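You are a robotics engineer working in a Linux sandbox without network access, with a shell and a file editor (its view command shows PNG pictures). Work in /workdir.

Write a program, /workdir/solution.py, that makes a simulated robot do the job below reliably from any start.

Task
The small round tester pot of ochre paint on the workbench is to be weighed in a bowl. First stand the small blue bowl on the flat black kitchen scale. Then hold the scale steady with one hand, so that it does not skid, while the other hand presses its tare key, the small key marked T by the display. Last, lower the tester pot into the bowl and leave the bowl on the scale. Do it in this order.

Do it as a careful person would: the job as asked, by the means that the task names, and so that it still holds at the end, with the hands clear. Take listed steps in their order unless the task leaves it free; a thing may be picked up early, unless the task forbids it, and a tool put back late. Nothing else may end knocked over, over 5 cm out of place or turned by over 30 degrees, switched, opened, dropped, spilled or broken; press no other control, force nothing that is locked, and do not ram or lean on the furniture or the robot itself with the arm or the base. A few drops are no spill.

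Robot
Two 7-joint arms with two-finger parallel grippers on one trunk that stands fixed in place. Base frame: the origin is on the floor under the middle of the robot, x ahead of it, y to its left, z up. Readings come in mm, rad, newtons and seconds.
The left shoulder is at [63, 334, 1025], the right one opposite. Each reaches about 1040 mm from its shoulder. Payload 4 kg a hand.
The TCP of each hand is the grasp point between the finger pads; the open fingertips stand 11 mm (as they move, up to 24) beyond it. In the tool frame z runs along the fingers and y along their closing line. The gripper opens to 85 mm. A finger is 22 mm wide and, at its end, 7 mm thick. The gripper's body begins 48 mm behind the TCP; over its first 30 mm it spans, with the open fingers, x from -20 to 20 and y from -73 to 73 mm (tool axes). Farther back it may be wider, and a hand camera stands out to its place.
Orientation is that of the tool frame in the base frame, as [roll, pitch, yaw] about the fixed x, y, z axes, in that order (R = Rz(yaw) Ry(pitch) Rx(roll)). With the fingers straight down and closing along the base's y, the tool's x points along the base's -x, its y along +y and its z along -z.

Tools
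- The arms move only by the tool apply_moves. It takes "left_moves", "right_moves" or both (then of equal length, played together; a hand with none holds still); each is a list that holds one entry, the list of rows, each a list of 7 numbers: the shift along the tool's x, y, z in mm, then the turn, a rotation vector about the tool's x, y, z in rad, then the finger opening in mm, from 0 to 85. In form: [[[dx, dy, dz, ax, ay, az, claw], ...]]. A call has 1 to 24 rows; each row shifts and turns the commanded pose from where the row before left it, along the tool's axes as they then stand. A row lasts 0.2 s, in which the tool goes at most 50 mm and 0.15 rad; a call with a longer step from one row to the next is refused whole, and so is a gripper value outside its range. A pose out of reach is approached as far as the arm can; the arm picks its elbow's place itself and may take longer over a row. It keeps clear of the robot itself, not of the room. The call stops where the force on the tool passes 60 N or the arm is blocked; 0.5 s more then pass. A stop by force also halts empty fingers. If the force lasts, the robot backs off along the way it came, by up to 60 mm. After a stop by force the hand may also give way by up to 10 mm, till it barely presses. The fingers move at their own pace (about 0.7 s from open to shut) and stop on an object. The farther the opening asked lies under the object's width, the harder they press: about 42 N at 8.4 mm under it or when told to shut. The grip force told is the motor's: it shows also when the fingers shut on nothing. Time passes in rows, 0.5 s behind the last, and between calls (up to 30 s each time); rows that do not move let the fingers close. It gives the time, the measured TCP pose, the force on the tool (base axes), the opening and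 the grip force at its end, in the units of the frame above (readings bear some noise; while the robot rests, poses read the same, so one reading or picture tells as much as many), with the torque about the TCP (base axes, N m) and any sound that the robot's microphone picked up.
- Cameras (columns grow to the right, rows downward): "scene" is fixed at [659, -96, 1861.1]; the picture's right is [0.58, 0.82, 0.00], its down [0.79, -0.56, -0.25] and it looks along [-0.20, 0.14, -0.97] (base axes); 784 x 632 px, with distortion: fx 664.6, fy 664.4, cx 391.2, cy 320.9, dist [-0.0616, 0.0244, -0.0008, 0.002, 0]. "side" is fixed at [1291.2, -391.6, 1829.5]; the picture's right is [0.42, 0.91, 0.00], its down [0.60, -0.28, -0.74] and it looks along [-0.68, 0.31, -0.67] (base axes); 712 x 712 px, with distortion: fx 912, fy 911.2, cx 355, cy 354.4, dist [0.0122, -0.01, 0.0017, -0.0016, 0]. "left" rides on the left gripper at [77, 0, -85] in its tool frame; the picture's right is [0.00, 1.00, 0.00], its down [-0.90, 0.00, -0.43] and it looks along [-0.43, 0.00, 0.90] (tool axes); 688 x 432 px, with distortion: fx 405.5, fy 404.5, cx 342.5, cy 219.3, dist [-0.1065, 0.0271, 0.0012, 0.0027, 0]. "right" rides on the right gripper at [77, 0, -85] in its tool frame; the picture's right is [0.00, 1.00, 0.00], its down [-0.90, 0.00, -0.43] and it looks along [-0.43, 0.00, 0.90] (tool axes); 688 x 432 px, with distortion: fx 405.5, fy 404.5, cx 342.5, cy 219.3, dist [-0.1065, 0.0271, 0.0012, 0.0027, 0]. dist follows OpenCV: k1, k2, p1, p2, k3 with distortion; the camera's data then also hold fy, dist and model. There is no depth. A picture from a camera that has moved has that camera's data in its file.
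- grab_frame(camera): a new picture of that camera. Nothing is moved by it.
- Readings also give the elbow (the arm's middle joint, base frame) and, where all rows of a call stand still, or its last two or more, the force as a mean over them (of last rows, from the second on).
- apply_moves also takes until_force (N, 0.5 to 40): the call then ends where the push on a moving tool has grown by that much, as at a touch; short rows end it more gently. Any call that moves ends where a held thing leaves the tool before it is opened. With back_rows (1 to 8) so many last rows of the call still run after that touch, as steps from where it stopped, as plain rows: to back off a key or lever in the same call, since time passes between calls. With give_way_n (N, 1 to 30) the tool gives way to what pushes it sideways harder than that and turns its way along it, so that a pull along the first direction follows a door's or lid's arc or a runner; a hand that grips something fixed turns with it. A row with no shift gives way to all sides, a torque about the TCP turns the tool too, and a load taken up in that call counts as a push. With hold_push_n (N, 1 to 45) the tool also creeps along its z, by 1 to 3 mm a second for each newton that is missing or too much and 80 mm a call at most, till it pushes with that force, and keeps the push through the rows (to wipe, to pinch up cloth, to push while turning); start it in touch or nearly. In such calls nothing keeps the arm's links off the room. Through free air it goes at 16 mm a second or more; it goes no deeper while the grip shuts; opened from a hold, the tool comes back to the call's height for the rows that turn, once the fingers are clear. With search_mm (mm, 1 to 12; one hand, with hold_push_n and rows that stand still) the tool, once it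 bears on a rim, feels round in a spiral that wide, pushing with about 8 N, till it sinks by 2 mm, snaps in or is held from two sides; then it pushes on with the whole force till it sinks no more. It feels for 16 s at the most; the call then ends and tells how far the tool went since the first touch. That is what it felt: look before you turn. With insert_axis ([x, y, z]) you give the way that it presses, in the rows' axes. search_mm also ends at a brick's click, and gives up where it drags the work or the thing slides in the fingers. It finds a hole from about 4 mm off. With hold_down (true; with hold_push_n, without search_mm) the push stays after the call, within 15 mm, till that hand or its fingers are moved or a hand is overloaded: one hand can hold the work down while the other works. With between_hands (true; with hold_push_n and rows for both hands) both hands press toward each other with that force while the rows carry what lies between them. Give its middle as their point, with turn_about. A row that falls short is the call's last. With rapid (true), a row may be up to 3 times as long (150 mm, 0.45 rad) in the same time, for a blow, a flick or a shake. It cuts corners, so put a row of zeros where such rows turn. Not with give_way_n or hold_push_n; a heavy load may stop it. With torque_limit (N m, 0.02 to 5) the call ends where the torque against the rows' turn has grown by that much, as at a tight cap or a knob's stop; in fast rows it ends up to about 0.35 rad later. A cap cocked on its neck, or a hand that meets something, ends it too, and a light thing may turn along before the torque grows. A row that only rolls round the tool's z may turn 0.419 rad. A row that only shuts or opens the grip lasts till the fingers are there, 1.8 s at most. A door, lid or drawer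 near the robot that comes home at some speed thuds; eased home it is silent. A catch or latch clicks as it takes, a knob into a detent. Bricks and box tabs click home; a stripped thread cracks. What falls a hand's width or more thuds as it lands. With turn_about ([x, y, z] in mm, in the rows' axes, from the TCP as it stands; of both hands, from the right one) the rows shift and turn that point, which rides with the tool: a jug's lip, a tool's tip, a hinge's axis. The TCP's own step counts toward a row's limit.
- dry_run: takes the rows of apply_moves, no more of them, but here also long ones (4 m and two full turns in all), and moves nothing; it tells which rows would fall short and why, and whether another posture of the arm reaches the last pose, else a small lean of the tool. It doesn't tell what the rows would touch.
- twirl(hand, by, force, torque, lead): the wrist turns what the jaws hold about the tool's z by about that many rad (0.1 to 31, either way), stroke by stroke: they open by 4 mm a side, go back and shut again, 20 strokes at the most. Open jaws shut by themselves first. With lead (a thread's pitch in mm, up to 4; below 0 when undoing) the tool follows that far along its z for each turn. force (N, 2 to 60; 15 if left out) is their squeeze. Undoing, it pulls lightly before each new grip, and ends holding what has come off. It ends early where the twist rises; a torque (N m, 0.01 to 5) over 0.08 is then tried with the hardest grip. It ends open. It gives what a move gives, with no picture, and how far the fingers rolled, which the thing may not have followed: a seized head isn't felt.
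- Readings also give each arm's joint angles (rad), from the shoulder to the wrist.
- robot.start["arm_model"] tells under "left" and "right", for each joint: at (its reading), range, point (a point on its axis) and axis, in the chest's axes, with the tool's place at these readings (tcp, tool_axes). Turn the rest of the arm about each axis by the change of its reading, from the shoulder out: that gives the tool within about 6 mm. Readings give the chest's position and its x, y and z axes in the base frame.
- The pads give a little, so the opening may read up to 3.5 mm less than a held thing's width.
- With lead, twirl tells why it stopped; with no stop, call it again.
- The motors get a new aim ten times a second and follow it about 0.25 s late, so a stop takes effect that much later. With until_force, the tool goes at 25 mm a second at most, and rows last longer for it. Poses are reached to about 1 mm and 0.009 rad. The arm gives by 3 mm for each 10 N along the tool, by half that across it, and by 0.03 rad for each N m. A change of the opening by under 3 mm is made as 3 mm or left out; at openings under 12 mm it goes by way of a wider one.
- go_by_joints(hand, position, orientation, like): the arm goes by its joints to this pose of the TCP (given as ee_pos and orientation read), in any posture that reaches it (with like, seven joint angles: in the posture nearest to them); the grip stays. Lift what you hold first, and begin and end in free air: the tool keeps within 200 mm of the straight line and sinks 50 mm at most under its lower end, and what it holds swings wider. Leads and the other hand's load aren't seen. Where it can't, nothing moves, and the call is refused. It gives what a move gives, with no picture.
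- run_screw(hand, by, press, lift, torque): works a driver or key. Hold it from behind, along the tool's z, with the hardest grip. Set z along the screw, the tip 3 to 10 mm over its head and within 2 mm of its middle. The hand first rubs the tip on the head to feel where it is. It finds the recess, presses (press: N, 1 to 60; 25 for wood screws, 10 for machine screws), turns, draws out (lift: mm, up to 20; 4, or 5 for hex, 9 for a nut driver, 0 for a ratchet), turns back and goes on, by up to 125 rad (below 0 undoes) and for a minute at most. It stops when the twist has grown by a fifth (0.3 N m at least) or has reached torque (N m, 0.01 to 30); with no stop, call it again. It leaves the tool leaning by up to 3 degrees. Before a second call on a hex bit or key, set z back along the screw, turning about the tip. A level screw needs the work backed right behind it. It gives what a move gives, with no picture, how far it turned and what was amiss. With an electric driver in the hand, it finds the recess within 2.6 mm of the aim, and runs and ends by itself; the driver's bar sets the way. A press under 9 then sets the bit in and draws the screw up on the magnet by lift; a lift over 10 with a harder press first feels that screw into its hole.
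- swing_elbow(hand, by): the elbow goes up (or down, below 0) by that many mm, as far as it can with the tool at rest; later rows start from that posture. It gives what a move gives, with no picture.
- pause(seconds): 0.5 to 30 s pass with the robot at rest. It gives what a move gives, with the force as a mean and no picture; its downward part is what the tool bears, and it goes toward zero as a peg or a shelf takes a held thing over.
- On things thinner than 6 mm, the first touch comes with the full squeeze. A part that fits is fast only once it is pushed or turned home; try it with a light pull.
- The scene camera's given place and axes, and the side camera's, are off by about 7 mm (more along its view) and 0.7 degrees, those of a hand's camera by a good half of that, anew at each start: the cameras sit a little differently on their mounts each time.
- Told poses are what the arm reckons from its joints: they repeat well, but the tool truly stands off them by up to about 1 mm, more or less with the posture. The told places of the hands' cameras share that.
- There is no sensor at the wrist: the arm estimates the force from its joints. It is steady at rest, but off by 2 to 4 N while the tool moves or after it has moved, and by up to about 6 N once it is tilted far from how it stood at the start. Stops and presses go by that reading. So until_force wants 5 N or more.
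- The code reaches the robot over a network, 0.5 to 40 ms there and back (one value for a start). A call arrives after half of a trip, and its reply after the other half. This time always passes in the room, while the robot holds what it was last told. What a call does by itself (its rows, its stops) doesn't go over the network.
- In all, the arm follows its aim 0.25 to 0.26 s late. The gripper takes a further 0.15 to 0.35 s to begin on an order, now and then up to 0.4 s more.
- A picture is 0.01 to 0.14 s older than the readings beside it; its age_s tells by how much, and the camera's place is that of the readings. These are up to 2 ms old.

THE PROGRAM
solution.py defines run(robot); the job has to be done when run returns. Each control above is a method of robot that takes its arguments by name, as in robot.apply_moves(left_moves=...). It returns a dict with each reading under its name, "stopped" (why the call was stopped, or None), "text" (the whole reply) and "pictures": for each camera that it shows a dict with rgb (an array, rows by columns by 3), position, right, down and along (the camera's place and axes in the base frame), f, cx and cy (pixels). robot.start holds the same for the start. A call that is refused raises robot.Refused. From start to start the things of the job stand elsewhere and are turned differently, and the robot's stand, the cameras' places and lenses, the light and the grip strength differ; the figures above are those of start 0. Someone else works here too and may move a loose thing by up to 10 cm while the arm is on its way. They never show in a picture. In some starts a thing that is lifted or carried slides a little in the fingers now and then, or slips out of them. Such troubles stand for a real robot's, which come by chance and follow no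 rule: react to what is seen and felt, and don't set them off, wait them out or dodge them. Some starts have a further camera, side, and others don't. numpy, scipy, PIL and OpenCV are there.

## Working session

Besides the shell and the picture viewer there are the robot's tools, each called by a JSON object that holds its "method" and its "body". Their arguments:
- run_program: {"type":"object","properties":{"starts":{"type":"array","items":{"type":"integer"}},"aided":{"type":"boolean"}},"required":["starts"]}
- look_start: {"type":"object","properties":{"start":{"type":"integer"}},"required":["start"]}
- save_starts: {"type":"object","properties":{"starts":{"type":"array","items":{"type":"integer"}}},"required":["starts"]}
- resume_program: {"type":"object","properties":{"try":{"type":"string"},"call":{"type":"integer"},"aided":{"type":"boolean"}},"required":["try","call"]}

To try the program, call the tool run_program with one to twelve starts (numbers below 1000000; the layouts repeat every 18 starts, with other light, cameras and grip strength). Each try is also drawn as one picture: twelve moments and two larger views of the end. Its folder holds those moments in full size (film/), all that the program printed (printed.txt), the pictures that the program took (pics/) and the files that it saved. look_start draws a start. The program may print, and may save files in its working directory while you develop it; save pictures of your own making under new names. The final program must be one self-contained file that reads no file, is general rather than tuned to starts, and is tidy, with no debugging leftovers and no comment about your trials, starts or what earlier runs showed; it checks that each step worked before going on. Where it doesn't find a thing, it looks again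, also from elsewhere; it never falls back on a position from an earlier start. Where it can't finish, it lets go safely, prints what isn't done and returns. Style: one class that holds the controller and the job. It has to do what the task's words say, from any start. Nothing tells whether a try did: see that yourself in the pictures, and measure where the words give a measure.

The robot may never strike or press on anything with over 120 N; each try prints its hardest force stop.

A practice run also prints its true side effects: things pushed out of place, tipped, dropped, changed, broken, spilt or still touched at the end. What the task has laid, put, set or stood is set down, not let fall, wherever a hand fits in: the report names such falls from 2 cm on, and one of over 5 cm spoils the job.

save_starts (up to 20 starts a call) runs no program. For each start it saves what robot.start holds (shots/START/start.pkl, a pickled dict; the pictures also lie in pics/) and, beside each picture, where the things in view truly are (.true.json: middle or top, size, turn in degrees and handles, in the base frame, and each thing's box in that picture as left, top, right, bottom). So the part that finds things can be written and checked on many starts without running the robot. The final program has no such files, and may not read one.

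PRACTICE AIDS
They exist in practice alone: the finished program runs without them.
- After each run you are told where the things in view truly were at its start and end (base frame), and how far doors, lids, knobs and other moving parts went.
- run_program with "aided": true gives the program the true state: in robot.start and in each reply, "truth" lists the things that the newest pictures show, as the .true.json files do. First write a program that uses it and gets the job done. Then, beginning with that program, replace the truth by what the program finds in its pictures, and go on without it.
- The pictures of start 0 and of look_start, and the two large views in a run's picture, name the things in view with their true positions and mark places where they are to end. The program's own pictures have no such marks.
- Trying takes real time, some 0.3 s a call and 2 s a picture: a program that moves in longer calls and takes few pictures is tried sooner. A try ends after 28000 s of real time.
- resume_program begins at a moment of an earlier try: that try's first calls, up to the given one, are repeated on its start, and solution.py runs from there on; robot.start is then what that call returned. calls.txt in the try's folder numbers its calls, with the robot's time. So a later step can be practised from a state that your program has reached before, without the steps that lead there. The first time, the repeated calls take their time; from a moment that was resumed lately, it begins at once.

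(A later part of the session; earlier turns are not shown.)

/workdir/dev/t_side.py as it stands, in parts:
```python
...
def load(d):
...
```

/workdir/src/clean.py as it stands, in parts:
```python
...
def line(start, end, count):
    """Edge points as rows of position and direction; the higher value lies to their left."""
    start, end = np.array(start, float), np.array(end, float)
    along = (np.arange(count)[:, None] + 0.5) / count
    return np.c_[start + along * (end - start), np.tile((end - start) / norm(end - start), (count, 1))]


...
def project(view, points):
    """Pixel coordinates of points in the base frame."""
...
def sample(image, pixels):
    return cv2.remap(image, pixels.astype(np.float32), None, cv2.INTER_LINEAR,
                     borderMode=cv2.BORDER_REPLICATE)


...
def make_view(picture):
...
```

```bash
cd /workdir; sed -n 1,420p src/tail.py
```

```text
def camera_mount(view):
    """How a hand's camera truly sits, judged by its open fingers.

    Returns the share of the fingers' edges that match, and the correction in the tool frame.
    """
    edges, channel = LOOKS["fingers"][:2]
    tool = view["tool"]
    normal = across(view, tool, edges)[2]
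    shifts = np.array(list(product(range(-12, 13), range(-10, 11), range(-16, 17, 2))))
    pixels = project(view, place(tool, edges[:, :3] + shifts[:, None]))
    soft = cv2.GaussianBlur(view["channels"][channel], (0, 0), 1.5)
    rise = sample(soft, pixels + 3 * normal) - sample(soft, pixels - 3 * normal)
    guess = tool @ frame(shifts[np.clip(rise, 0, 0.15).sum(1).argmax()])
    seen, match, _ = fit(view, "fingers", guess, (5, 5, 5, 0, 0, 0.004), reach=2)
    return match, inv(seen) @ tool


def has_grey_lid(view, pot):
    dot, lid = (np.median(sample(view["channels"][WARM],
                                 project(view, place(pot, circle(radius)[None, :, :3]))))
                for radius in (6, 17))
    return lid < 0.3 * dot


def shows_zero(view, scale):
    """Whether the display can be seen to show a single nought before its unit."""
    x, y = np.meshgrid(np.arange(-27, 27, 0.25), np.arange(-7, 11, 0.25))
    points = place(scale, np.dstack([x, y, 0 * x]) + DISPLAY)
    patch = sample(view["channels"][LIGHT], project(view, points))
    ink = 1 - patch / (cv2.morphologyEx(patch, cv2.MORPH_CLOSE, np.ones((1, 55))) + 1e-3)
    nought = np.hypot((x + 9.7) / 4.1, (y - 2) / 6.4)
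    stroke = np.percentile(ink[abs(nought - 1) < 0.1], 10)
    hole = np.percentile(ink[(abs(x + 9.7) < 0.6) & (abs(y - 2) < 3)], 90)
    beside = np.percentile(ink[abs(x) > 18.5], 95)
    return in_sight(view, "scale", points).all() and stroke > max(0.1, 1.4 * hole, 2 * beside)


def hand_balls(pose, opening):
    """Centres and radii of balls that cover the hand and the wrist."""
    tip = finger_length(opening)
    finger = np.array([(0, opening / 2, tip - 11, 13), (0, opening / 2 + 5, tip - 35, 14),
                       (0, opening * 0.35 + 22, -35, 18), (0, opening * 0.15 + 40, -62, 22)])
    balls = np.vstack([finger, finger * [1, -1, 1, 1], (0, 0, -95, 42), (77, 0, -100, 35),
                       (60, 0, -170, 45), *[(0, 0, z, 48) for z in (-160, -230, -300)]])
    return place(pose, balls[:, :3]), balls[:, 3]


def spare_reach(hand, pose):
    return WRIST_REACH - norm(place(pose, WRIST) - SHOULDER[hand])


def level_distance(a, b):
    return norm(np.subtract(a, b)[:2])


class Weighing:
    """The controller of both arms and the job. A step that fails raises RuntimeError."""

    def __init__(self, robot):
        self.robot = robot
        self.readings = robot.start
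        self.opening = dict.fromkeys(SIDE, OPEN)
        self.mount = dict.fromkeys(SIDE, (0, np.eye(4)))    # the best that camera_mount has given
        self.bench = ROUGH_BENCH_HEIGHT
        self.bench_measured = False
        self.things = {}                        # pose of each thing as last seen
        self.load = None                        # what is being carried
        self.pot_home = None                    # where the pot was taken from
        self.bowl_stands = self.tared = self.pot_in = False

    # Moving

    def tool(self, hand):
        turn = Rotation.from_euler("xyz", self.readings[hand + "_orientation"])
        return frame(self.readings[hand + "_ee_pos"], turn.as_rotvec())

    def play(self, hand, steps, **options):
        """Plays steps at the hand's present opening; tells why they were stopped, if they were."""
        rows = [[*map(float, step), float(self.opening[hand])] for step in steps]
        for first in range(0, len(rows), 24):
            self.readings = self.robot.apply_moves(**{hand + "_moves": [rows[first:first + 24]]},
                                                   **options)
            if self.readings["stopped"]:
                break
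        return self.readings["stopped"]

    def straight(self, hand, goal, stride, **options):
        """One straight run of the tool to a pose, `stride` mm to the row."""
        way = inv(self.tool(hand)) @ goal
        turn = Rotation.from_matrix(way[:3, :3]).as_rotvec()
        count = int(max(norm(way[:3, 3]) / stride, norm(turn) / min(0.14, stride / 250))) + 1
        steps = [np.r_[place(frame(turn=-turn * k / count), way[:3, 3]), turn] / count
                 for k in range(count)]
        return self.play(hand, steps, **options)

    def move(self, hand, goal, stride=40):
        """Goes to a pose through free air and makes sure of being there."""
        for _ in range(3):
            stopped = self.straight(hand, goal, stride)
            if stopped:
                raise RuntimeError(f"the {hand} hand was stopped: {stopped}")
            distance, angle = offset(self.tool(hand), goal)
            if distance < 2.5 and angle < 0.025:
                return
        if distance > 6 or angle > 0.06:
            raise RuntimeError(f"the {hand} hand doesn't reach {goal[:3, 3].round()}")

    def feel(self, hand, goal, stride=3, force=5):
        """Goes slowly toward a pose; tells whether something was met on the way."""
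        return bool(self.straight(hand, goal, stride, until_force=force))

    def grip(self, hand, opening):
        self.opening[hand] = opening
        self.play(hand, np.zeros((1, 6)))

    def push_down(self, hand, force, rows, **options):
        down = (self.tool(hand)[:3, :3].T @ -UP).tolist()
        self.play(hand, np.zeros((rows, 6)), hold_push_n=force, insert_axis=down, **options)

    def rise(self, hand):
        """Takes an empty hand up above everything on the bench."""
        lack = self.bench + 130 - self.tool(hand)[2, 3]
        if lack > 10:
            self.straight(hand, frame(lack * UP) @ self.tool(hand), 20)

    def rest_pose(self, hand):
        azimuth = 0.35 * SIDE[hand]
        spot = SHOULDER[hand] + 330 * heading(azimuth)
        return pointing_down((*spot[:2], self.bench + 220), azimuth, 0.26, azimuth + np.pi)

    def rest(self, hand):
        """Parks a hand, open, beside the work."""
        if offset(self.tool(hand), self.rest_pose(hand))[0] > 30:
            self.rise(hand)
            self.opening[hand] = OPEN
            self.move(hand, self.rest_pose(hand))

    def unwind(self, hand):
        """Parks a hand with its joints near the middle of their ranges."""
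        pose = self.rest_pose(hand)
        try:
            self.readings = self.robot.go_by_joints(
                hand=hand, position=pose[:3, 3].tolist(), like=[-0.35, 0, 0, 1.5, 0, 1.4, 0],
                orientation=Rotation.from_matrix(pose[:3, :3]).as_euler("xyz").tolist())
        except self.robot.Refused:
            self.move(hand, pose)
        self.grip(hand, OPEN)

    def hover(self, hand, point, height=310):
        """Holds the hand's camera over a point, as near as the arm reaches."""
        self.rest(OTHER[hand])
        self.rise(hand)
        azimuth = bearing(SHOULDER[hand], point)
        pose = pointing_down((0, 0, 0), azimuth, CAMERA_LEAN, azimuth + np.pi)
        pose[:3, 3] = (*point[:2], self.bench + height) - place(pose, HAND_CAMERA)
        for _ in range(60):
            if spare_reach(hand, pose) < 10:
                pose[:3, 3] -= 10 * heading(azimuth)
        self.opening[hand] = OPEN
        self.move(hand, pose)

    def room(self, hand, pose, opening, but=None):
        """The least margin of a tool pose: to the arm's reach, to the bowl and to the pot."""
        centres, radii = hand_balls(pose, opening)
        margins = [spare_reach(hand, pose)]
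        for name in RADIUS.keys() - {but}:
            apart = centres - self.at(name)
            beside, above = norm(apart[:, :2], axis=1) - RADIUS[name], apart[:, 2]
            margins.append((np.hypot(beside.clip(0), above.clip(0)) - radii).min())
        return min(margins)

    # Seeing

    def at(self, name):
        return self.things[name][:3, 3]

    def nearer_hand(self, *points):
        return min(SIDE, key=lambda hand: sum(norm(p - SHOULDER[hand]) ** 2 for p in points))

    def view(self, camera):
        view = make_view(self.robot.grab_frame(camera=camera)["pictures"][camera])
        if camera in SIDE:
            tool = self.tool(camera)
            view.update(tool=tool, opening=self.readings[camera + "_gripper_width"])
            if self.mount[camera][0] < 0.85 and view["opening"] > OPEN - 1:
                self.mount[camera] = max(self.mount[camera], camera_mount(view), key=lambda m: m[0])
            view["pose"] = tool @ self.mount[camera][1] @ inv(tool) @ view["pose"]
        return view

    def standing(self, name, pose):
        """The pose put upright on whatever lies under it."""
        floor = self.bench
        if name != "scale":
            if (abs(place(inv(self.things["scale"]), pose[:3, 3])[:2]) * 2 < SCALE_SIZE).all():
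                floor += HEIGHT["scale"]
        if name == "pot" and level_distance(pose[:3, 3], self.at("bowl")) < 40:
            floor = self.at("bowl")[2] - HEIGHT["bowl"] + BOWL_FLOOR
        return frame((*pose[:2, 3], floor + HEIGHT[name]), np.arctan2(*pose[1::-1, 0]) * UP)

    def accept(self, view, name, guess, slack, least_share):
        """Notes the thing's pose if the picture bears it out near the guess."""
        pose, match, share = fit(view, name, guess, slack)
        if match > 0.75 and share > least_share and (name != "pot" or has_grey_lid(view, pose)):
            self.things[name] = pose
            return True
        return False

    def spot(self, view, name, least_share=0.4, moved=True):
        """Finds a thing in a hand's view where it was last seen or, if `moved`, around there."""
        view["covers"] = {n: self.things[n] for n in RADIUS if n in self.things}
        yaw = 0.05 * (name == "scale")

        def guesses():
            yield self.things[name], least_share
            if moved:
                for guess in candidates(view, name, self.at(name), (220, 220)):
                    yield guess, max(least_share, 0.4)

        for guess, share in guesses():
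            depth = 0.3 if self.bench_measured else 20
            if self.accept(view, name, self.standing(name, guess), (10, 10, depth, 0, 0, yaw), share):
                return True
            tip = 0.15 * (name != "scale")
            if tip and self.accept(view, name, guess, (10, 10, 15, tip, tip, 0), share):
                return True
        return False

    def scan(self, view, names):
        """Searches all of the bench within reach; returns the things that were found."""
        found = set()
        for name in names:
            middle = np.array([620, 0, self.bench + HEIGHT[name]])
            slack = (10, 10, 5, 0, 0, 0.05 * (name == "scale"))
            if any(self.accept(view, name, guess, slack, 0.6)
                   for guess in candidates(view, name, middle, (320, 750))):
                found.add(name)
        return found

    def search(self, names):
        """Looks for things with the fixed cameras, then with the hands' cameras along the bench."""
        missing = set(names)
        for hand in SIDE:
            self.rest(hand)
        for camera in sorted(self.robot.start["pictures"].keys() - SIDE.keys()):
            if missing:
                missing -= self.scan(self.view(camera), missing)
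        for x, y in product((560, 760), (500, 250, 0, -250, -500)):
            if missing:
                hand = self.nearer_hand((x, y, 0))
                self.hover(hand, (x, y), 400)
                missing -= self.scan(self.view(hand), missing)
        if missing:
            raise RuntimeError("can't find the " + " or the ".join(sorted(missing)))

    def find(self, name, hand):
        """Measures a thing from above, looking from several places and searching if need be."""
        for again in (False, True):
            if again:
                self.search([name])
            for shift, height in (((0, 0, 0), 310), ((-50, 0, 0), 400), ((0, 60 * SIDE[hand], 0), 330)):
                self.hover(hand, self.at(name) + shift, height)
                view = self.view(hand)
                if self.mount[hand][0] > 0.55 and self.spot(view, name, 0.6):
                    return view
        raise RuntimeError(f"can't make out the {name}")

    def approach(self, hand, name, pose_for, least_share):
        """Goes to the pose that `pose_for` gives, following the thing till it is seen to stay."""
        for _ in range(5):
            self.move(hand, pose_for())
            if not self.spot(self.view(hand), name, least_share):
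                break
            if offset(self.tool(hand), pose_for())[0] < 4:
                return
            if offset(self.tool(hand), pose_for())[0] > 25:
                break
        raise RuntimeError(f"the {name} isn't where it was")

    # Carrying

    def bowl_grasp(self, azimuth, hand):
        """Pinch of the rim on the side `azimuth`, along the leaning wall, in the bowl's frame."""
        tip = 55.5 * heading(azimuth) - 18 * UP
        pose = pointing_down(tip, azimuth + SIDE[hand] * np.pi / 2, np.radians(18), azimuth)
        return pose @ frame((0, 0, -finger_length(0)))

    def pot_grasp(self, azimuth, hand):
        """Grip across the pot, with the wrist leaned to `azimuth`, in the pot's frame."""
        return pointing_down(-19 * UP, azimuth + np.pi, CAMERA_LEAN, azimuth)

    def holds(self, hand, name):
        least, most = GRIP[name]["width"]
        return least < self.readings[hand + "_gripper_width"] < most

    def pick(self, name, hand, target):
        """Grips a thing from a side that leaves room both here and at the target."""
        grip = GRIP[name]
        grasp_from = self.bowl_grasp if name == "bowl" else self.pot_grasp
        self.find(name, hand)
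        home = bearing((self.at(name) + target) / 2, SHOULDER[hand])

        def merit(swing):
            grasp = grasp_from(home + swing, hand)
            here, there = frame(self.at(name)) @ grasp, frame(target + (HEIGHT[name] + 60) * UP) @ grasp
            return (min(self.room(hand, here, grip["open"], name), spare_reach(hand, there), 15)
                    - abs(swing))

        azimuth = home + max(np.linspace(-1.2, 1.2, 13), key=merit)
        grasp = grasp_from(0, hand)

        def turned():
            pose = self.things[name]
            return pose @ frame(turn=(azimuth - np.arctan2(*pose[1::-1, 0])) * UP)

        self.opening[hand] = grip["open"]
        self.approach(hand, name, lambda: turned() @ grasp @ frame((0, 0, -grip["standoff"])), 0.4)
        met = self.feel(hand, turned() @ grasp, stride=5, force=8)
        seen = self.spot(self.view(hand), name, moved=False)
        if not seen or offset(self.tool(hand), turned() @ grasp)[0] > (4 if met else 6):
            self.withdraw(hand)
            raise RuntimeError(f"the {name} isn't between the fingers")
        self.grip(hand, grip["shut"])
        self.load = {"hand": hand, "name": name, "held": inv(self.tool(hand)) @ turned(),
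                     "azimuth": azimuth, "origin": self.at(name) - HEIGHT[name] * UP}
        if not self.holds(hand, name):
            raise RuntimeError(f"the grip missed the {name}")

    def withdraw(self, hand):
        """Draws the fingers straight back from what lies between them."""
        self.straight(hand, self.tool(hand) @ frame((0, 0, -55)), 12)

    def carrying_to(self, foot):
        """The tool pose that holds the load upright with its foot at a point."""
        load = self.load
        return frame(foot + HEIGHT[load["name"]] * UP, load["azimuth"] * UP) @ inv(load["held"])

    def foot(self):
        load = self.load
        return place(self.tool(load["hand"]) @ load["held"], -HEIGHT[load["name"]] * UP)

    def check_load(self):
        """Looks how the load now sits in the fingers, and returns the view."""
        hand, name = self.load["hand"], self.load["name"]
        if not self.holds(hand, name):
            raise RuntimeError(f"the {name} slipped out of the fingers")
        view, tool = self.view(hand), self.tool(hand)
        self.things[name] = expected = tool @ self.load["held"]

        def guesses():
            yield expected
            for sunk in (0, 8, 16, 24):
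                for guess in candidates(view, name, expected[:3, 3] - sunk * UP, (30, 30), count=1):
                    yield frame(guess[:3, 3] - expected[:3, 3]) @ expected

        if not any(self.accept(view, name, guess, (10, 10, 10, 0.2, 0.2, 0), 0.3) for guess in guesses()):
            raise RuntimeError(f"the {name} has shifted too far in the fingers")
        self.load["held"] = inv(tool) @ self.things[name]
        return view

    def carry(self, foot):
        """Brings the load's foot to a point, making up for any slide; returns the last view."""
        for _ in range(4):
            self.move(self.load["hand"], self.carrying_to(foot), stride=20)
            view = self.check_load()
            distance, angle = offset(self.tool(self.load["hand"]), self.carrying_to(foot))
            if distance < 4.5 and angle < 0.06 and self.foot()[2] > foot[2] - 2.5:
                return view
        raise RuntimeError(f"the {self.load['name']} keeps sliding in the fingers")

    def passing_height(self, end):
        """How high the load's foot must be to clear what stands between it and a point."""
        name = self.load["name"]
        path = np.linspace(self.foot(), end, 12)
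        height = self.bench + HEIGHT["scale"] + 18
        for other in RADIUS.keys() - {name}:
            if norm((path - self.at(other))[:, :2], axis=1).min() < RADIUS[name] + RADIUS[other] + 20:
                height = max(height, self.at(other)[2] + 10)
        return height

    def bring(self, target):
        """Carries the load low, leg by leg, till it hangs over a point; returns the last view."""
        for left in (425, 325, 225, 125, 0):
            away = (self.foot() - target) * [1, 1, 0]
            if left == 0 or norm(away) > left + 30:
                end = target + away * left / max(norm(away), 1)
                end[2] = self.passing_height(end)
                if end[2] > self.foot()[2] + 5:
                    self.carry(np.r_[self.foot()[:2], end[2]])
                view = self.carry(end)
        return view

    def set_down(self, target):
        """Lowers the load till it is felt and seen to stand at a point, and lets go."""
        hand = self.load["hand"]
        for _ in range(4):
            self.carry(target + 12 * UP)
            met = self.feel(hand, self.carrying_to(target - 7 * UP))
            self.check_load()
            if met and abs(self.foot()[2] - target[2]) < 4 and level_distance(self.foot(), target) < 8:
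                return self.release()
        raise RuntimeError(f"the {self.load['name']} doesn't come to stand")

    def release(self):
        hand, name = self.load["hand"], self.load["name"]
        self.things[name] = self.tool(hand) @ self.load["held"]
        self.grip(hand, GRIP[name]["loose"])
        self.load = None
        self.withdraw(hand)

    def let_go(self):
        """Stands a load that is still held back where it came from, and clears both hands."""
        if self.load and self.holds(self.load["hand"], self.load["name"]):
            hand, origin = self.load["hand"], self.load["origin"]
            if level_distance(self.foot(), origin) > 15:
                height = self.passing_height(origin) + 10
                for x, y, _ in (self.foot(), origin):
                    self.straight(hand, self.carrying_to(np.array([x, y, height])), 20)
            self.feel(hand, self.carrying_to(np.r_[self.foot()[:2], origin[2] - 10]))
```

```bash
cd /workdir; sed -n 421,900p src/tail.py; cat src/debug.py; cat dev/build.sh; ls runs
```

```text
            self.release()
        elif self.load:
            self.things[self.load["name"]] = frame(self.foot() + HEIGHT[self.load["name"]] * UP)
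        self.load = None
        for hand in SIDE:
            self.rise(hand)
        for hand in SIDE:
            self.unwind(hand)

    # The job

    def pan(self):
        return place(self.things["scale"], PAN)

    def bowl_floor(self):
        return place(self.things["bowl"], (BOWL_FLOOR - HEIGHT["bowl"]) * UP)

    def check_bowl(self, hand):
        """Looks whether the bowl stands upright near the middle of the pan."""
        view = self.find("scale", hand)
        if not self.spot(view, "bowl", 0.6):
            self.find("bowl", hand)
        self.bowl_stands = (level_distance(self.at("bowl"), self.pan()) < 25
                            and self.things["bowl"][2, 2] > 0.99)
        self.tared &= self.bowl_stands
        return self.bowl_stands

    def check_pot(self, hand):
        """Looks whether the pot stands in the bowl."""
        self.find("pot", hand)
        self.pot_in = level_distance(self.at("pot"), self.at("bowl")) < 25
        return self.pot_in

    def survey(self):
        """Finds all three things, the height of the bench and how far the job has come."""
        if HEIGHT.keys() - self.things.keys():
            self.search(HEIGHT.keys() - self.things.keys())
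        if not self.bench_measured:
            self.find("scale", self.nearer_hand(self.at("scale"), self.at("bowl")))
            self.bench, self.bench_measured = self.at("scale")[2] - HEIGHT["scale"], True
        else:
            self.check_bowl(self.nearer_hand(self.at("scale"), self.at("bowl")))
            self.check_pot(self.nearer_hand(self.at("scale"), self.at("pot")))

    def stand_bowl(self):
        hand = self.nearer_hand(self.at("bowl"), self.pan())
        self.pick("bowl", hand, self.pan())
        if not self.spot(self.bring(self.pan()), "scale", 0.1, moved=False):
            raise RuntimeError("the scale isn't under the bowl")
        self.set_down(self.pan())
        if not self.check_bowl(hand):
            raise RuntimeError("the bowl doesn't stand on the pan")

    def fingertip_on(self, point, facing, lean, toward):
        """Pose of the shut hand whose lowest fingertip corner is on a point of the scale."""
        pose = pointing_down((0, 0, 0), facing, lean, toward)
        corner = np.r_[np.clip(-pose[2, :2] * 20, -1, 1) * (10, 5), finger_length(0)]
        pose[:3, 3] = place(self.things["scale"], point) - place(pose, corner)
        return pose

    def plan_tare(self):
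        """Picks the hand that holds, and the stances of both hands that leave the most room."""
        def stances(hand, point):
            home = bearing(self.at("scale"), SHOULDER[hand]) % (2 * np.pi)
            outward = np.pi - SIDE[hand] * np.pi / 2
            for facing, lean, toward in product(SIDE[hand] * np.array([0, 0.7, 1.4]),
                                                (0.25, 0.45, 0.6), np.linspace(home, outward, 3)):
                stance = (point, facing, lean, toward)
                pose = self.fingertip_on(*stance)
                room = min(self.room(hand, pose, 0), spare_reach(hand, frame(120 * UP) @ pose) + 15)
                yield stance, room, abs(facing) + 12 * lean ** 2, hand_balls(pose, 0)

        plans = []
        for holder in SIDE:
            for pair in product(stances(holder, HOLD), stances(OTHER[holder], KEY)):
                (hold, press), rooms, strains, ((a, a_radii), (b, b_radii)) = zip(*pair)
                between = (norm(a[:, None] - b, axis=2) - a_radii[:, None] - b_radii).min()
                plans.append((min(*rooms, between - 30, 20) - sum(strains), holder, hold, press))
        return max(plans, key=lambda plan: plan[0])[1:]

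    def poise(self, hand, stance):
        """Brings the shut fingertips to just above a point of the scale."""
        self.opening[hand] = 0
        self.move(hand, frame(120 * UP) @ self.fingertip_on(*stance))
        self.approach(hand, "scale", lambda: frame(80 * UP) @ self.fingertip_on(*stance), 0.12)
        goal = frame(6 * UP) @ self.fingertip_on(*stance)
        self.feel(hand, goal, stride=6, force=10)
        if offset(self.tool(hand), goal)[0] > 5:
            raise RuntimeError(f"something is in the {hand} hand's way to the scale")

    def tare(self):
        self.find("pot", self.nearer_hand(self.at("pot")))
        holder, hold, press = self.plan_tare()
        presser = OTHER[holder]
        self.rest(presser)
        self.poise(holder, hold)
        self.push_down(holder, 10, 10, hold_down=True)
        self.poise(presser, press)
        if (self.readings[holder + "_wrist_force"][2] < 4
                or offset(self.tool(holder), self.fingertip_on(*hold))[0] > 8):
            raise RuntimeError("the scale isn't held")
        for force in (12, 20, 32):
            self.push_down(presser, force, 10)
            if "click" in self.readings["text"]:
                break
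        self.rise(presser)
        self.readings = self.robot.pause(seconds=2)     # the scale zeroes a moment after the press
        self.rest(holder)
        for shift in ((0, 0, 0), (60, -50, 0), (-60, -50, 0)):
            self.hover(presser, place(self.things["scale"], np.add(DISPLAY, shift)), 280)
            view = self.view(presser)
            self.tared = self.spot(view, "scale") and shows_zero(view, self.things["scale"])
            if self.tared:
                return
        raise RuntimeError("the display doesn't show zero")

    def lower_pot(self):
        hand = self.nearer_hand(self.at("pot"), self.at("bowl"))
        if not self.check_bowl(hand):
            raise RuntimeError("the bowl has left the pan")
        self.pick("pot", hand, self.bowl_floor())
        self.pot_home = self.load["origin"]
        view = self.bring(self.bowl_floor())
        if not self.spot(view, "bowl", 0.25) or level_distance(self.at("bowl"), self.pan()) > 25:
            raise RuntimeError("the bowl isn't on the pan under the pot")
        self.carry(np.r_[self.bowl_floor()[:2], self.foot()[2]])
        self.set_down(self.bowl_floor())
        if not (self.check_bowl(hand) and self.check_pot(hand)):
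            raise RuntimeError("the pot doesn't stand in the bowl on the scale")

    def take_pot_out(self):
        """Stands the pot back where it was taken from, so that the earlier steps can be redone."""
        if self.pot_home is None or level_distance(self.pot_home, self.at("scale")) < 170:
            raise RuntimeError("the pot is in the bowl too early, and there is no room for it")
        self.pick("pot", self.nearer_hand(self.at("pot"), self.pot_home), self.pot_home)
        self.bring(self.pot_home)
        self.set_down(self.pot_home)
        self.pot_in = False

    def undone(self):
        return [step for step, done in (("standing the bowl on the scale", self.bowl_stands),
                                        ("taring the scale", self.tared),
                                        ("lowering the pot into the bowl", self.pot_in)) if not done]

    def run(self):
        self.scan(make_view(self.robot.start["pictures"]["scene"]), HEIGHT)
        for _ in range(ATTEMPTS):
            try:
                self.let_go()
                self.survey()
                if self.pot_in and not self.tared:
                    self.take_pot_out()
                if not self.bowl_stands:
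                    self.stand_bowl()
                if not self.tared:
                    self.tare()
                if not self.pot_in:
                    self.lower_pot()
                break
            except (RuntimeError, self.robot.Refused) as trouble:
                print("Trouble:", trouble)
        try:
            self.let_go()
        except (RuntimeError, self.robot.Refused) as trouble:
            print("The hands are not parked:", trouble)
        print("Not done: " + ", ".join(self.undone()) if self.undone() else "Done.")


def run(robot):
    Weighing(robot).run()


import pickle, time, traceback
_LOG = open("log.txt", "w"); _VIEWS = []
_NM = {'scale': 'kitchen scale', 'bowl': 'small bowl', 'pot': 'tester pot'}
np.set_printoptions(suppress=True, linewidth=250, precision=1)
def _log(*a): print(*a, file=_LOG, flush=True)
class _Spy:
    def __init__(s, r): s.r = r; s.start = r.start; s.Refused = r.Refused; s.T = {}; s.n = 0; s.note(r.start); s.last = r.start
    def note(s, rep):
        for t in rep.get('truth', []) or []: s.T[t['name']] = t
    def __getattr__(s, name):
        def f(**k):
            s.n += 1
            try: rep = getattr(s.r, name)(**k)
            except s.Refused as e: _log(s.n, name, 'REFUSED', e); raise
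            s.note(rep)
            if name == 'grab_frame':
                _log(s.n, 'PIC', k['camera'], [(n, np.array(s.T[m]['centre']), s.T[m]['tilt']) for n, m in _NM.items() if m in s.T])
                _VIEWS.append(dict(n=s.n, cam=k['camera'], pic={a: b for a, b in rep['pictures'][k['camera']].items() if a != 'rgb'}, truth=dict(s.T), read={a: b for a, b in s.last.items() if a != 'pictures'}))
            else:
                s.last = rep
                h = k.get('hand') or ('left' if 'left_moves' in k else 'right')
                tail = [t[:160] for t in rep['text'].split('chest axes')[-1].split('\n')[1:] if t]
                _log(s.n, name[:5], h, {a: b for a, b in k.items() if a in ('until_force', 'hold_push_n')} or '', 't', rep['time'], np.array(rep[h + '_ee_pos']), 'w', rep[h + '_gripper_width'], 'F', np.array(rep[h + '_wrist_force']), rep[OTHER[h] + '_wrist_force'][2], 'q', np.array(rep[h + '_joint angles']), tail or '')
            return rep
        return f
_fit = fit
def fit(view, name, guess, slack, reach=8):
    p, m, s = _fit(view, name, guess, slack, reach)
    t = _spy.T.get(_NM.get(name))
    _log('     fit', name, p[:3, 3], 'tilt %.1f m %.2f s %.2f' % (np.degrees(np.arccos(min(1, abs(p[2, 2])))), m, s), 'free' if slack[3] else '', ('err', place(p, (0, 0, -{'scale': 9, 'bowl': 22, 'pot': 29.5}[name])) - t['centre']) if t else '')
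    return p, m, s
def _wrap(n):
    o = getattr(Weighing, n)
    def f(self, *a, **k):
        _log('==', n, *[x for x in a if isinstance(x, str)])
        try: r = o(self, *a, **k)
        except RuntimeError as e: _log('!!', n, e); raise
        if n == 'plan_tare': _log('  ', r)
        return r
    setattr(Weighing, n, f)
for _n in 'survey stand_bowl tare lower_pot pick bring set_down let_go search plan_tare poise'.split(): _wrap(_n)
def run(robot):
    global _spy
    _spy = _Spy(robot)
    try: Weighing(_spy).run()
    finally: pickle.dump(_VIEWS, open('views.pkl', 'wb'))
cd /workdir; cat src/head.py src/tail.py > solution.py; cp solution.py src/clean.py; [ "$1" = debug ] && cat src/debug.py >> solution.py; python3 -c "import solution" ; rm -f log.txt
002_start0
003_start0
004_start0
006_start1
006_start10
006_start11
006_start12
006_start2
006_start3
006_start4
006_start5
006_start6
006_start7
006_start8
006_start9
007_start0
008_start1
008_start2
008_start3
008_start4
008_start5
008_start6
008_start7
008_start8
008_start9
009_start10
009_start11
009_start12
009_start13
009_start14
009_start15
009_start2
009_start3
009_start4
009_start6
009_start7
009_start8
010_start52
010_start53
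010_start54
010_start55
010_start59
010_start63
```

```bash
cd /workdir; ls runs/010_start59 runs/010_start59/pics | head -100; cat runs/010_start59/printed.txt; sed -n 65,100p runs/010_start59/calls.txt | cut -c1-220; cat dev/around.py; cat dev/mont.py
```

```text
runs/010_start59:
calls.txt
film
film.png
pics
printed.txt
solution.py

runs/010_start59/pics:
000_left.json
000_left.png
000_right.json
000_right.png
000_scene.json
000_scene.png
000_side.json
000_side.png
010_right.json
010_right.png
012_right.json
012_right.png
015_right.json
015_right.png
017_right.json
017_right.png
020_right.json
020_right.png
023_right.json
023_right.png
025_right.json
025_right.png
028_right.json
028_right.png
030_right.json
030_right.png
032_right.json
032_right.png
038_right.json
038_right.png
042_left.json
042_left.png
047_right.json
047_right.png
055_left.json
055_left.png
067_left.json
067_left.png
070_left.json
070_left.png
072_left.json
072_left.png
074_left.json
074_left.png
077_left.json
077_left.png
080_left.json
080_left.png
082_left.json
082_left.png
095_left.json
095_left.png
097_left.json
097_left.png
099_left.json
099_left.png
102_left.json
102_left.png
104_left.json
104_left.png
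106_left.json
106_left.png
109_left.json
109_left.png
112_left.json
112_left.png
114_left.json
114_left.png
116_left.json
116_left.png
118_left.json
118_left.png
120_left.json
120_left.png
122_left.json
122_left.png
125_left.json
125_left.png
127_left.json
127_left.png
131_left.json
131_left.png
133_left.json
133_left.png
Trouble: the pot has shifted too far in the fingers
Done.
65 106.5 s apply_moves
66 106.5 s grab_frame
67 109.5 s apply_moves
68 110.7 s apply_moves
69 112.2 s apply_moves
70 113.0 s apply_moves
71 117.6 s go_by_joints
72 118.7 s apply_moves
73 120.9 s go_by_joints
74 121.7 s apply_moves
75 124.7 s apply_moves
76 124.7 s grab_frame
77 126.9 s apply_moves
78 126.9 s grab_frame
79 129.7 s apply_moves
80 129.7 s grab_frame
81 132.4 s apply_moves
82 132.5 s grab_frame
83 133.8 s apply_moves
84 133.8 s grab_frame
85 137.0 s apply_moves
86 137.1 s grab_frame
87 138.4 s apply_moves
88 139.3 s apply_moves
89 139.4 s grab_frame
90 140.9 s apply_moves
91 140.9 s grab_frame
92 142.1 s apply_moves
93 142.1 s grab_frame
94 143.9 s apply_moves
95 143.9 s grab_frame
96 144.9 s apply_moves
97 144.9 s grab_frame
98 146.9 s apply_moves
99 146.9 s grab_frame
100 147.7 s apply_moves
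import sys,glob,cv2,numpy as np
# pictures around the recoveries (go_by_joints in mid-run)
ims=[]
for d in sys.argv[1:]:
    C=[l for l in open(d+'/calls.txt') if l[:1].isdigit() or l.strip()[:1].isdigit()]
    g=[i for i,l in enumerate(C) if 'go_by_joints' in l][2:-2:2]
    pics=sorted(f for f in glob.glob(d+'/pics/*.png') if not f.split('/')[-1].startswith('000'))
    for i in g[:2]:
        n=sum('grab_frame' in l for l in C[:i])
        for f in pics[n-2:n+2]:
            im=cv2.resize(cv2.imread(f),(430,270),interpolation=cv2.INTER_AREA); cv2.putText(im,d[5:]+' '+f.split('/')[-1],(5,18),0,.5,(0,0,255),2); ims.append(im)
cv2.imwrite('/tmp/m.png',np.vstack([np.hstack(ims[i:i+4]) for i in range(0,len(ims),4)]))
import sys,cv2,numpy as np
out=sys.argv[1]; cols=int(sys.argv[2]); W=int(sys.argv[3]); fs=sys.argv[4:]
ims=[]
for f in fs:
    im=cv2.imread(f); s=W/im.shape[1]
    im=cv2.resize(im,None,fx=s,fy=s,interpolation=cv2.INTER_AREA if s<1 else cv2.INTER_CUBIC)
    cv2.putText(im,'/'.join(f.split('/')[-3:]),(3,14),0,0.45,(0,0,255),1)
    ims.append(im)
rows=[]
for i in range(0,len(ims),cols):
    g=ims[i:i+cols]; H=max(x.shape[0] for x in g)
    r=np.zeros((H,W*cols,3),np.uint8)
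    for j,x in enumerate(g): r[:x.shape[0],j*W:j*W+x.shape[1]]=x[:,:W]
    rows.append(r)
cv2.imwrite(out,np.vstack(rows))
```

```bash
cd /workdir; P=runs/010_start59/pics; python3 dev/mont.py /tmp/m.png 3 600 $P/072_left.png $P/074_left.png $P/077_left.png $P/080_left.png $P/082_left.png $P/095_left.png; python3 - <<'E'
import json,numpy as np
for n in ('074','077','080','082'):
    j=json.load(open(f'/workdir/runs/010_start59/pics/{n}_left.json')); print(n,{k:j[k] for k in ('position','along','down')})
E
```

```text
074 {'position': [627.5, 279.4, 1083.9], 'along': [-0.0047, 0.0031, -1.0], 'down': [-0.9435, 0.3313, 0.0055]}
077 {'position': [652.6, 269.9, 1027.0], 'along': [-0.0053, 0.0032, -1.0], 'down': [-0.9438, 0.3305, 0.006]}
080 {'position': [652.2, 270.7, 1063.1], 'along': [-0.0043, -0.0025, -1.0], 'down': [-0.9434, 0.3317, 0.0032]}
082 {'position': [590.8, 285.2, 1097.5], 'along': [0.4429, -0.1011, -0.8909], 'down': [-0.8364, 0.3112, -0.4512]}
```

View /tmp/m.png

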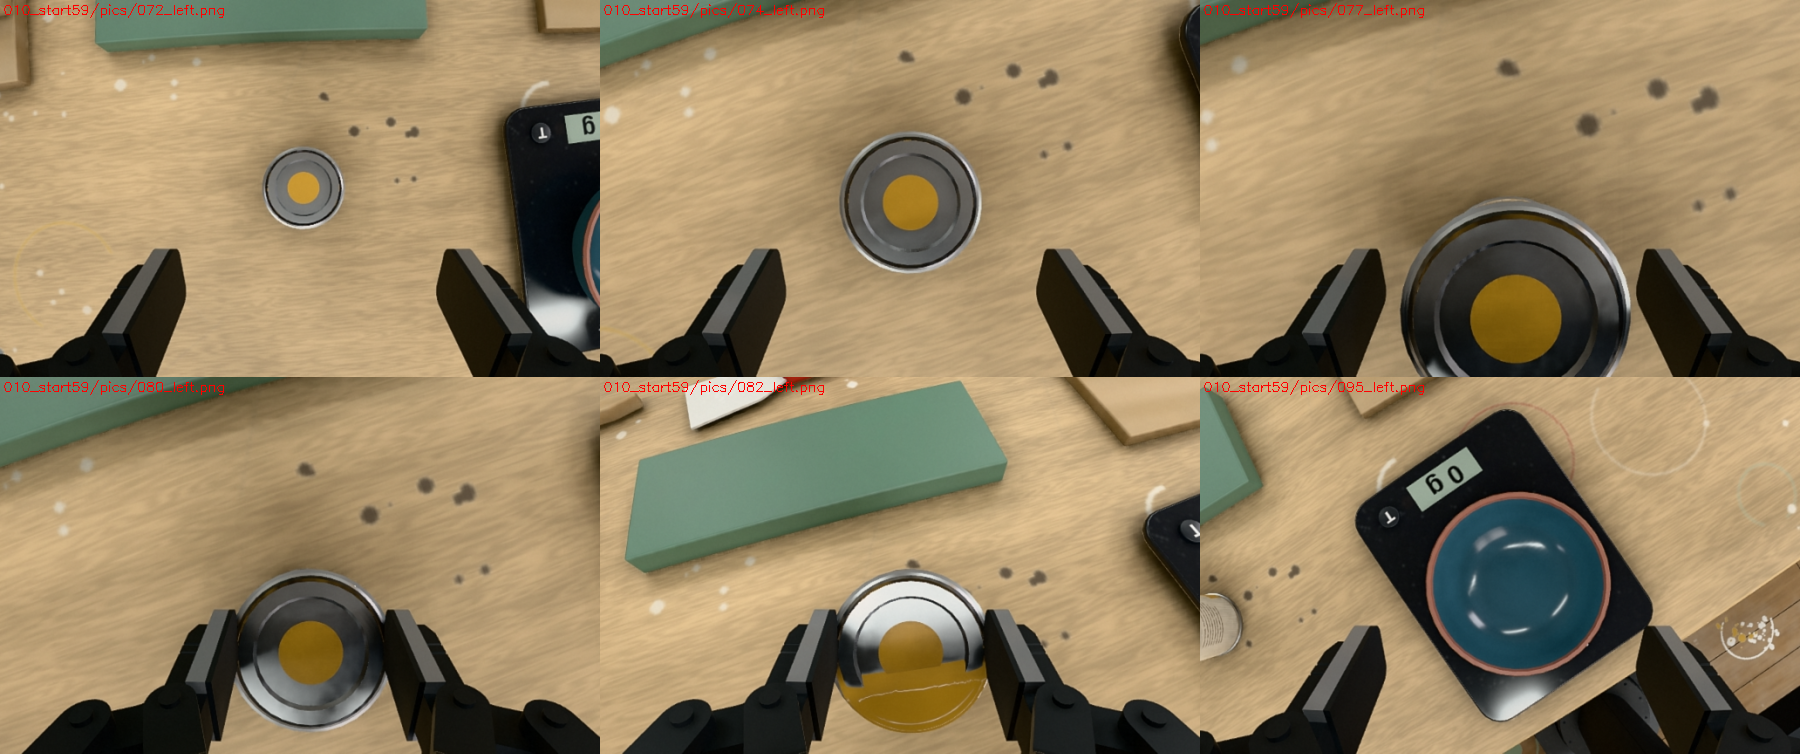

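```bash
cd /workdir; cat dev/summ.py; cat dev/trouble.py; cat dev/t_side.py; for d in runs/00[789]_*; do python3 - $d <<'E'
import sys,re
L=open(sys.argv[1]+'/log.txt').read().split('\n')
out=[]
for i,l in enumerate(L):
    if ' PIC ' in l:
        m=re.findall(r"\('(\w+)', array\(\[([^\]]*)\]\), ([\d.]+)\)",l)
        for n,c,t in m:
            if float(t)>2.5: out.append((l.split()[0],n,c.split(',')[2].strip(),t))
if out: print(sys.argv[1],out[:12])
E
done
```

```text
import sys,re,glob,numpy as np
def arr(s): return np.array(s.split(),float)
for d in sorted(sys.argv[1:],key=lambda d:(d.split('_')[0],int(d.split('start')[1]))):
    L=open(d+'/log.txt').read().split('\n')
    Q=np.array([arr(m.group(1)) for l in L for m in [re.search(r' q \[([^\]]*)\]',l)] if m])
    push=[(re.search(r"hold_push_n': (\d+)",l).group(1),arr(re.search(r't [\d.]+ \[([^\]]*)\]',l).group(1))[2],arr(re.search(r' F \[([^\]]*)\]',l).group(1))[2],float(re.search(r' F \[[^\]]*\] ([-\d.]+)',l).group(1)),'click' in l) for l in L if 'hold_push_n' in l]
    W=[float(m.group(1)) for l in L for m in [re.search(r' w ([\d.]+) ',l)] if m]
    tl={n:max([float(m.group(1)) for l in L for m in [re.search(r'fit '+n+r' .*tilt ([\d.]+) m (?:1.00|0.[89]\d).*free',l)] if m] or [0]) for n in('bowl','pot')}
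    print(d[5:],'j7 %.1f j4 %.1f-%.1f j6 %.1f-%.1f'%(abs(Q[:,6]).max(),Q[:,3].min(),Q[:,3].max(),Q[:,5].min(),Q[:,5].max()),' '.join('%s:%.0f/%.0f%s'%(p[0],p[2],p[3],'c'*p[4]) for p in push),'tilt',tl['bowl'],tl['pot'],'pics',sum(' PIC ' in l for l in L),[l[3:60] for i,l in enumerate(L) if l.startswith('!!') and not L[i-1].startswith('!!')] or '')
import sys,re,glob,cv2,numpy as np
# shows the lines before each first-level trouble and a montage of the last picture before it
ims=[]; N=int(sys.argv[1])
for d in sys.argv[2:]:
    L=open(d+'/log.txt').read().split('\n'); k=0
    pics=sorted(f for f in glob.glob(d+'/pics/*.png') if not f.split('/')[-1].startswith('000'))
    for i,l in enumerate(L):
        if l.startswith('!!') and not L[i-1].startswith('!!'):
            k+=1
            if k>N: break
            j=max(j for j in range(i) if ' PIC ' in L[j]); npic=sum(' PIC ' in x for x in L[:j])
            print(d,l); print('\n'.join(x[:150] for x in L[j-1:i] if ' PIC ' not in x)[:900])
            im=cv2.resize(cv2.imread(pics[npic]),(516,324),interpolation=cv2.INTER_AREA); cv2.putText(im,d[5:]+' '+pics[npic].split('/')[-1],(5,18),0,.55,(0,0,255),2); ims.append(im)
while len(ims)%3: ims.append(ims[0]*0)
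if ims: cv2.imwrite('/tmp/m.png',np.vstack([np.hstack(ims[i:i+3]) for i in range(0,len(ims),3)]))
import sys; sys.path.insert(0,'src')
import pickle,glob
from clean import *
np.set_printoptions(suppress=True,linewidth=200,precision=2)
def load(d):
    V=pickle.load(open(d+'/views.pkl','rb')); pics=sorted(f for f in glob.glob(d+'/pics/*.png') if not f.split('/')[-1].startswith('000')); M={}
    for l,f in zip(V,pics):
        h=l['cam']; v=make_view(dict(l['pic'],rgb=cv2.imread(f)[...,::-1])); v['file']=f; v['n']=l['n']
        if h in SIDE:
            r=l['read']; tool=frame(r[h+'_ee_pos'],Rotation.from_euler('xyz',r[h+'_orientation']).as_rotvec())
            v['tool']=tool; v['opening']=r[h+'_gripper_width']
            if M.get(h,(0,))[0]<.85 and v['opening']>84: M[h]=max(M.get(h,(0,)),camera_mount(v),key=lambda m:m[0])
            v['pose']=tool@M[h][1]@inv(tool)@v['pose']
        P={}
        for n,m in {'scale':'kitchen scale','bowl':'small bowl','pot':'tester pot'}.items():
            x=l['truth'].get(m)
            if x: P[n]=frame([*x['centre'][:2],x['centre'][2]+{'scale':9,'bowl':22,'pot':29.5}[n]],np.radians(x['yaw'])*UP*(n=='scale'))
        v['covers']={n:P[n] for n in('bowl','pot') if n in P}
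        yield v,P
if __name__=='__main__':
  rows=[]
  E=rectangle((0,0,0),SCALE_SIZE,20,-1,6)
  for d in glob.glob('runs/008_*'):
    for k,(v,P) in enumerate(load(d)):
        if k>25: break
        S=P['scale']; eye=place(inv(S),v['pose'][:3,3]); out=np.cross(UP,E[:,3:])
        pts=place(S,E[:,:3]); ok=in_sight(v,'scale',pts)
        slope=((eye-E[:,:3])*out).sum(1)/eye[2]
        st=np.arange(-14,5,.1)
        prof=sample(v['channels'][0],project(v,place(S,E[:,None,:3]-out[:,None]*(-st)[None,:,None]*1.0)))
        rise=prof[:,8:]-prof[:,:-8]; pos=st[4:-4][rise.argmax(1)]
        g=ok&(rise.max(1)>0.04)&(eye[2]<230)
        rows+=list(zip(slope[g],pos[g]))
  R=np.array(rows)
  for a in np.arange(-1,1.3,.1):
    m=(R[:,0]>a)&(R[:,0]<a+.1)
    if m.sum()>5: print(round(a+.05,2),m.sum(),np.percentile(R[m,1],[20,50,80]))
runs/008_start3 [('171', 'bowl', '920.', '15'), ('197', 'bowl', '934.', '4')]
runs/009_start2 [('67', 'pot', '941.', '3')]
runs/009_start7 [('21', 'bowl', '933.', '7'), ('71', 'pot', '975.', '3')]
```

```bash
cd /workdir; ls shots | head -50 | tr '\n' ' '; ls shots/0/pics; python3 - <<'E'
import json
j=json.load(open('/workdir/shots/0/pics/000_scene.true.json'))
print(json.dumps(j)[:2500])
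E
```

```text
0 1 10 11 12 13 14 15 16 17 18 19 2 20 21 22 23 24 25 26 27 28 29 3 30 31 32 33 34 35 36 37 4 5 6 7 8 9 000_left.json
000_left.png
000_left.true.json
000_right.json
000_right.png
000_right.true.json
000_scene.json
000_scene.png
000_scene.true.json
000_side.json
000_side.png
000_side.true.json
{"time_s": 0.0, "things": [{"name": "small bowl", "centre": [501.0, -308.0, 902.0], "size": [128.0, 125.0, 44.0], "yaw": -179.0, "tilt": 0, "foot_top_z": [880.0, 924.0], "box": [155, 436, 248, 531]}, {"name": "kitchen scale pan", "top": [609.0, 110.0, 898.0], "size": [146.0, 140.0], "yaw": -80.0}, {"name": "kitchen scale", "centre": [591.0, 107.0, 889.0], "size": [170.0, 220.0, 18.0], "yaw": -80.0, "tilt": 0, "foot_top_z": [880.0, 898.0], "box": [389, 285, 564, 457]}, {"name": "kitchen scale tare button", "centre": [516.0, 38.0, 899.0], "handles": [[516.0, 38.0, 901.0]], "moves": "slides", "axis": [0.0, 0.0, -1.0], "now": -0.0, "shut_open": [0.0, 2.0], "box": [403, 349, 415, 360]}, {"name": "tester pot", "centre": [620.0, 280.0, 907.0], "size": [56.0, 56.0, 55.0], "yaw": 90.0, "tilt": 0, "foot_top_z": [880.0, 935.0], "box": [557, 292, 605, 339]}, {"name": "tin lid", "centre": [620.0, 280.0, 937.0], "size": [52.0, 52.0, 4.0], "yaw": 90.0, "tilt": 0, "foot_top_z": [935.0, 939.0], "box": [569, 294, 603, 328]}]}
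```

```bash
cd /workdir; python3 - <<'E'
import json,cv2,numpy as np,sys
sys.path.insert(0,'src')
from clean import *
ims=[]
for s in range(18):
    import pickle
    st=pickle.load(open(f'shots/{s}/start.pkl','rb'))
    v=make_view(st['pictures']['scene'])
    T={t['name']:t for t in json.load(open(f'shots/{s}/pics/000_scene.true.json'))['things']}
    z=T['kitchen scale']['foot_top_z'][0] if 'kitchen scale' in T else 890
    ys,xs=np.meshgrid(np.arange(640,-640,-3.0),np.arange(980,300,-3.0))
    P=np.dstack([xs,ys,0*xs+z])
    im=sample(np.ascontiguousarray(st['pictures']['scene']['rgb']),project(v,P))[...,::-1].copy()
    px=lambda p:(int((640-p[1])/3),int((980-p[0])/3))
    try:
        for n in('small bowl','tester pot'): cv2.line(im,px(T[n]['centre']),px(T['kitchen scale pan']['top']),(0,0,255),1)
    except KeyError: pass
    cv2.putText(im,str(s),(5,18),0,.6,(0,0,255),2); ims.append(im)
cv2.imwrite('/tmp/m.png',np.vstack([np.hstack(ims[i:i+3]) for i in range(0,18,3)]))
E
```

```text
(no output)
```

View /tmp/m.png

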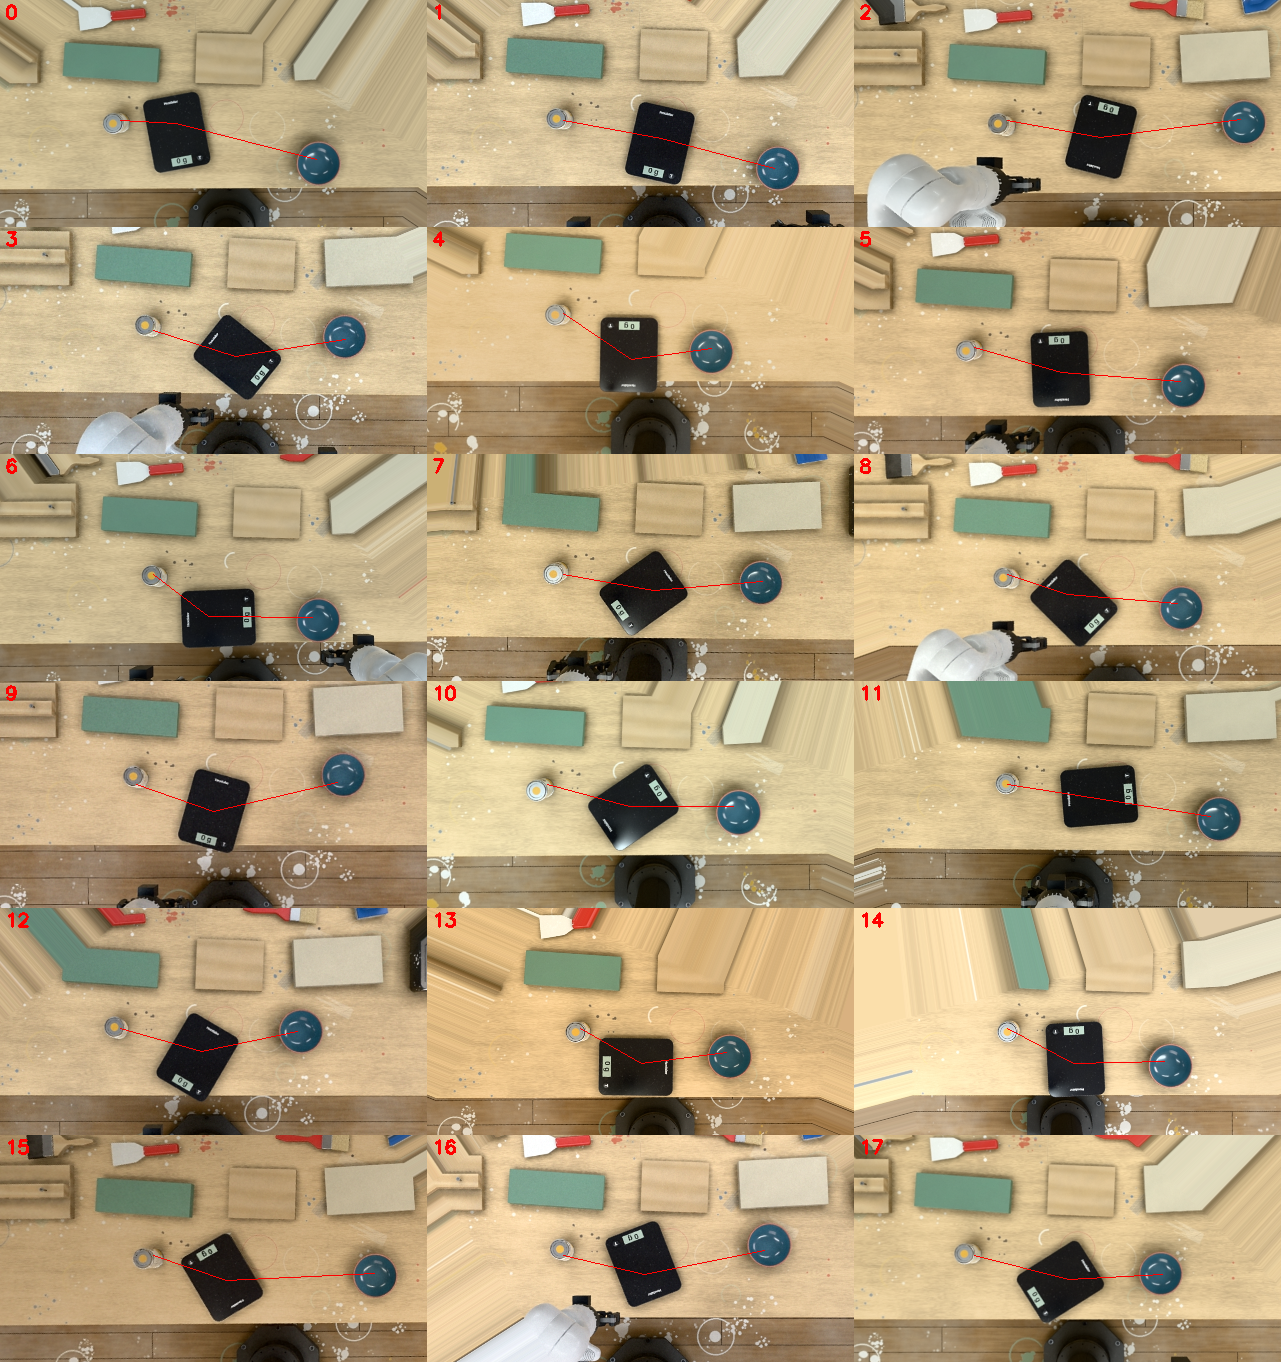

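```bash
cd /workdir; ls runs/010_start63/pics/*.png | head -24 | xargs -n1 basename | tr '\n' ' '; P=runs/010_start63/pics; python3 dev/mont.py /tmp/m.png 3 520 $(ls $P/*.png | sed -n 8,16p)
```

```text
000_left.png 000_right.png 000_scene.png 000_side.png 008_right.png 011_right.png 013_right.png 016_right.png 019_right.png 021_right.png 024_right.png 026_right.png 028_right.png 030_right.png 046_right.png 049_right.png 054_left.png 058_right.png 060_right.png 063_right.png 066_right.png 068_right.png 071_right.png 073_right.png 
```

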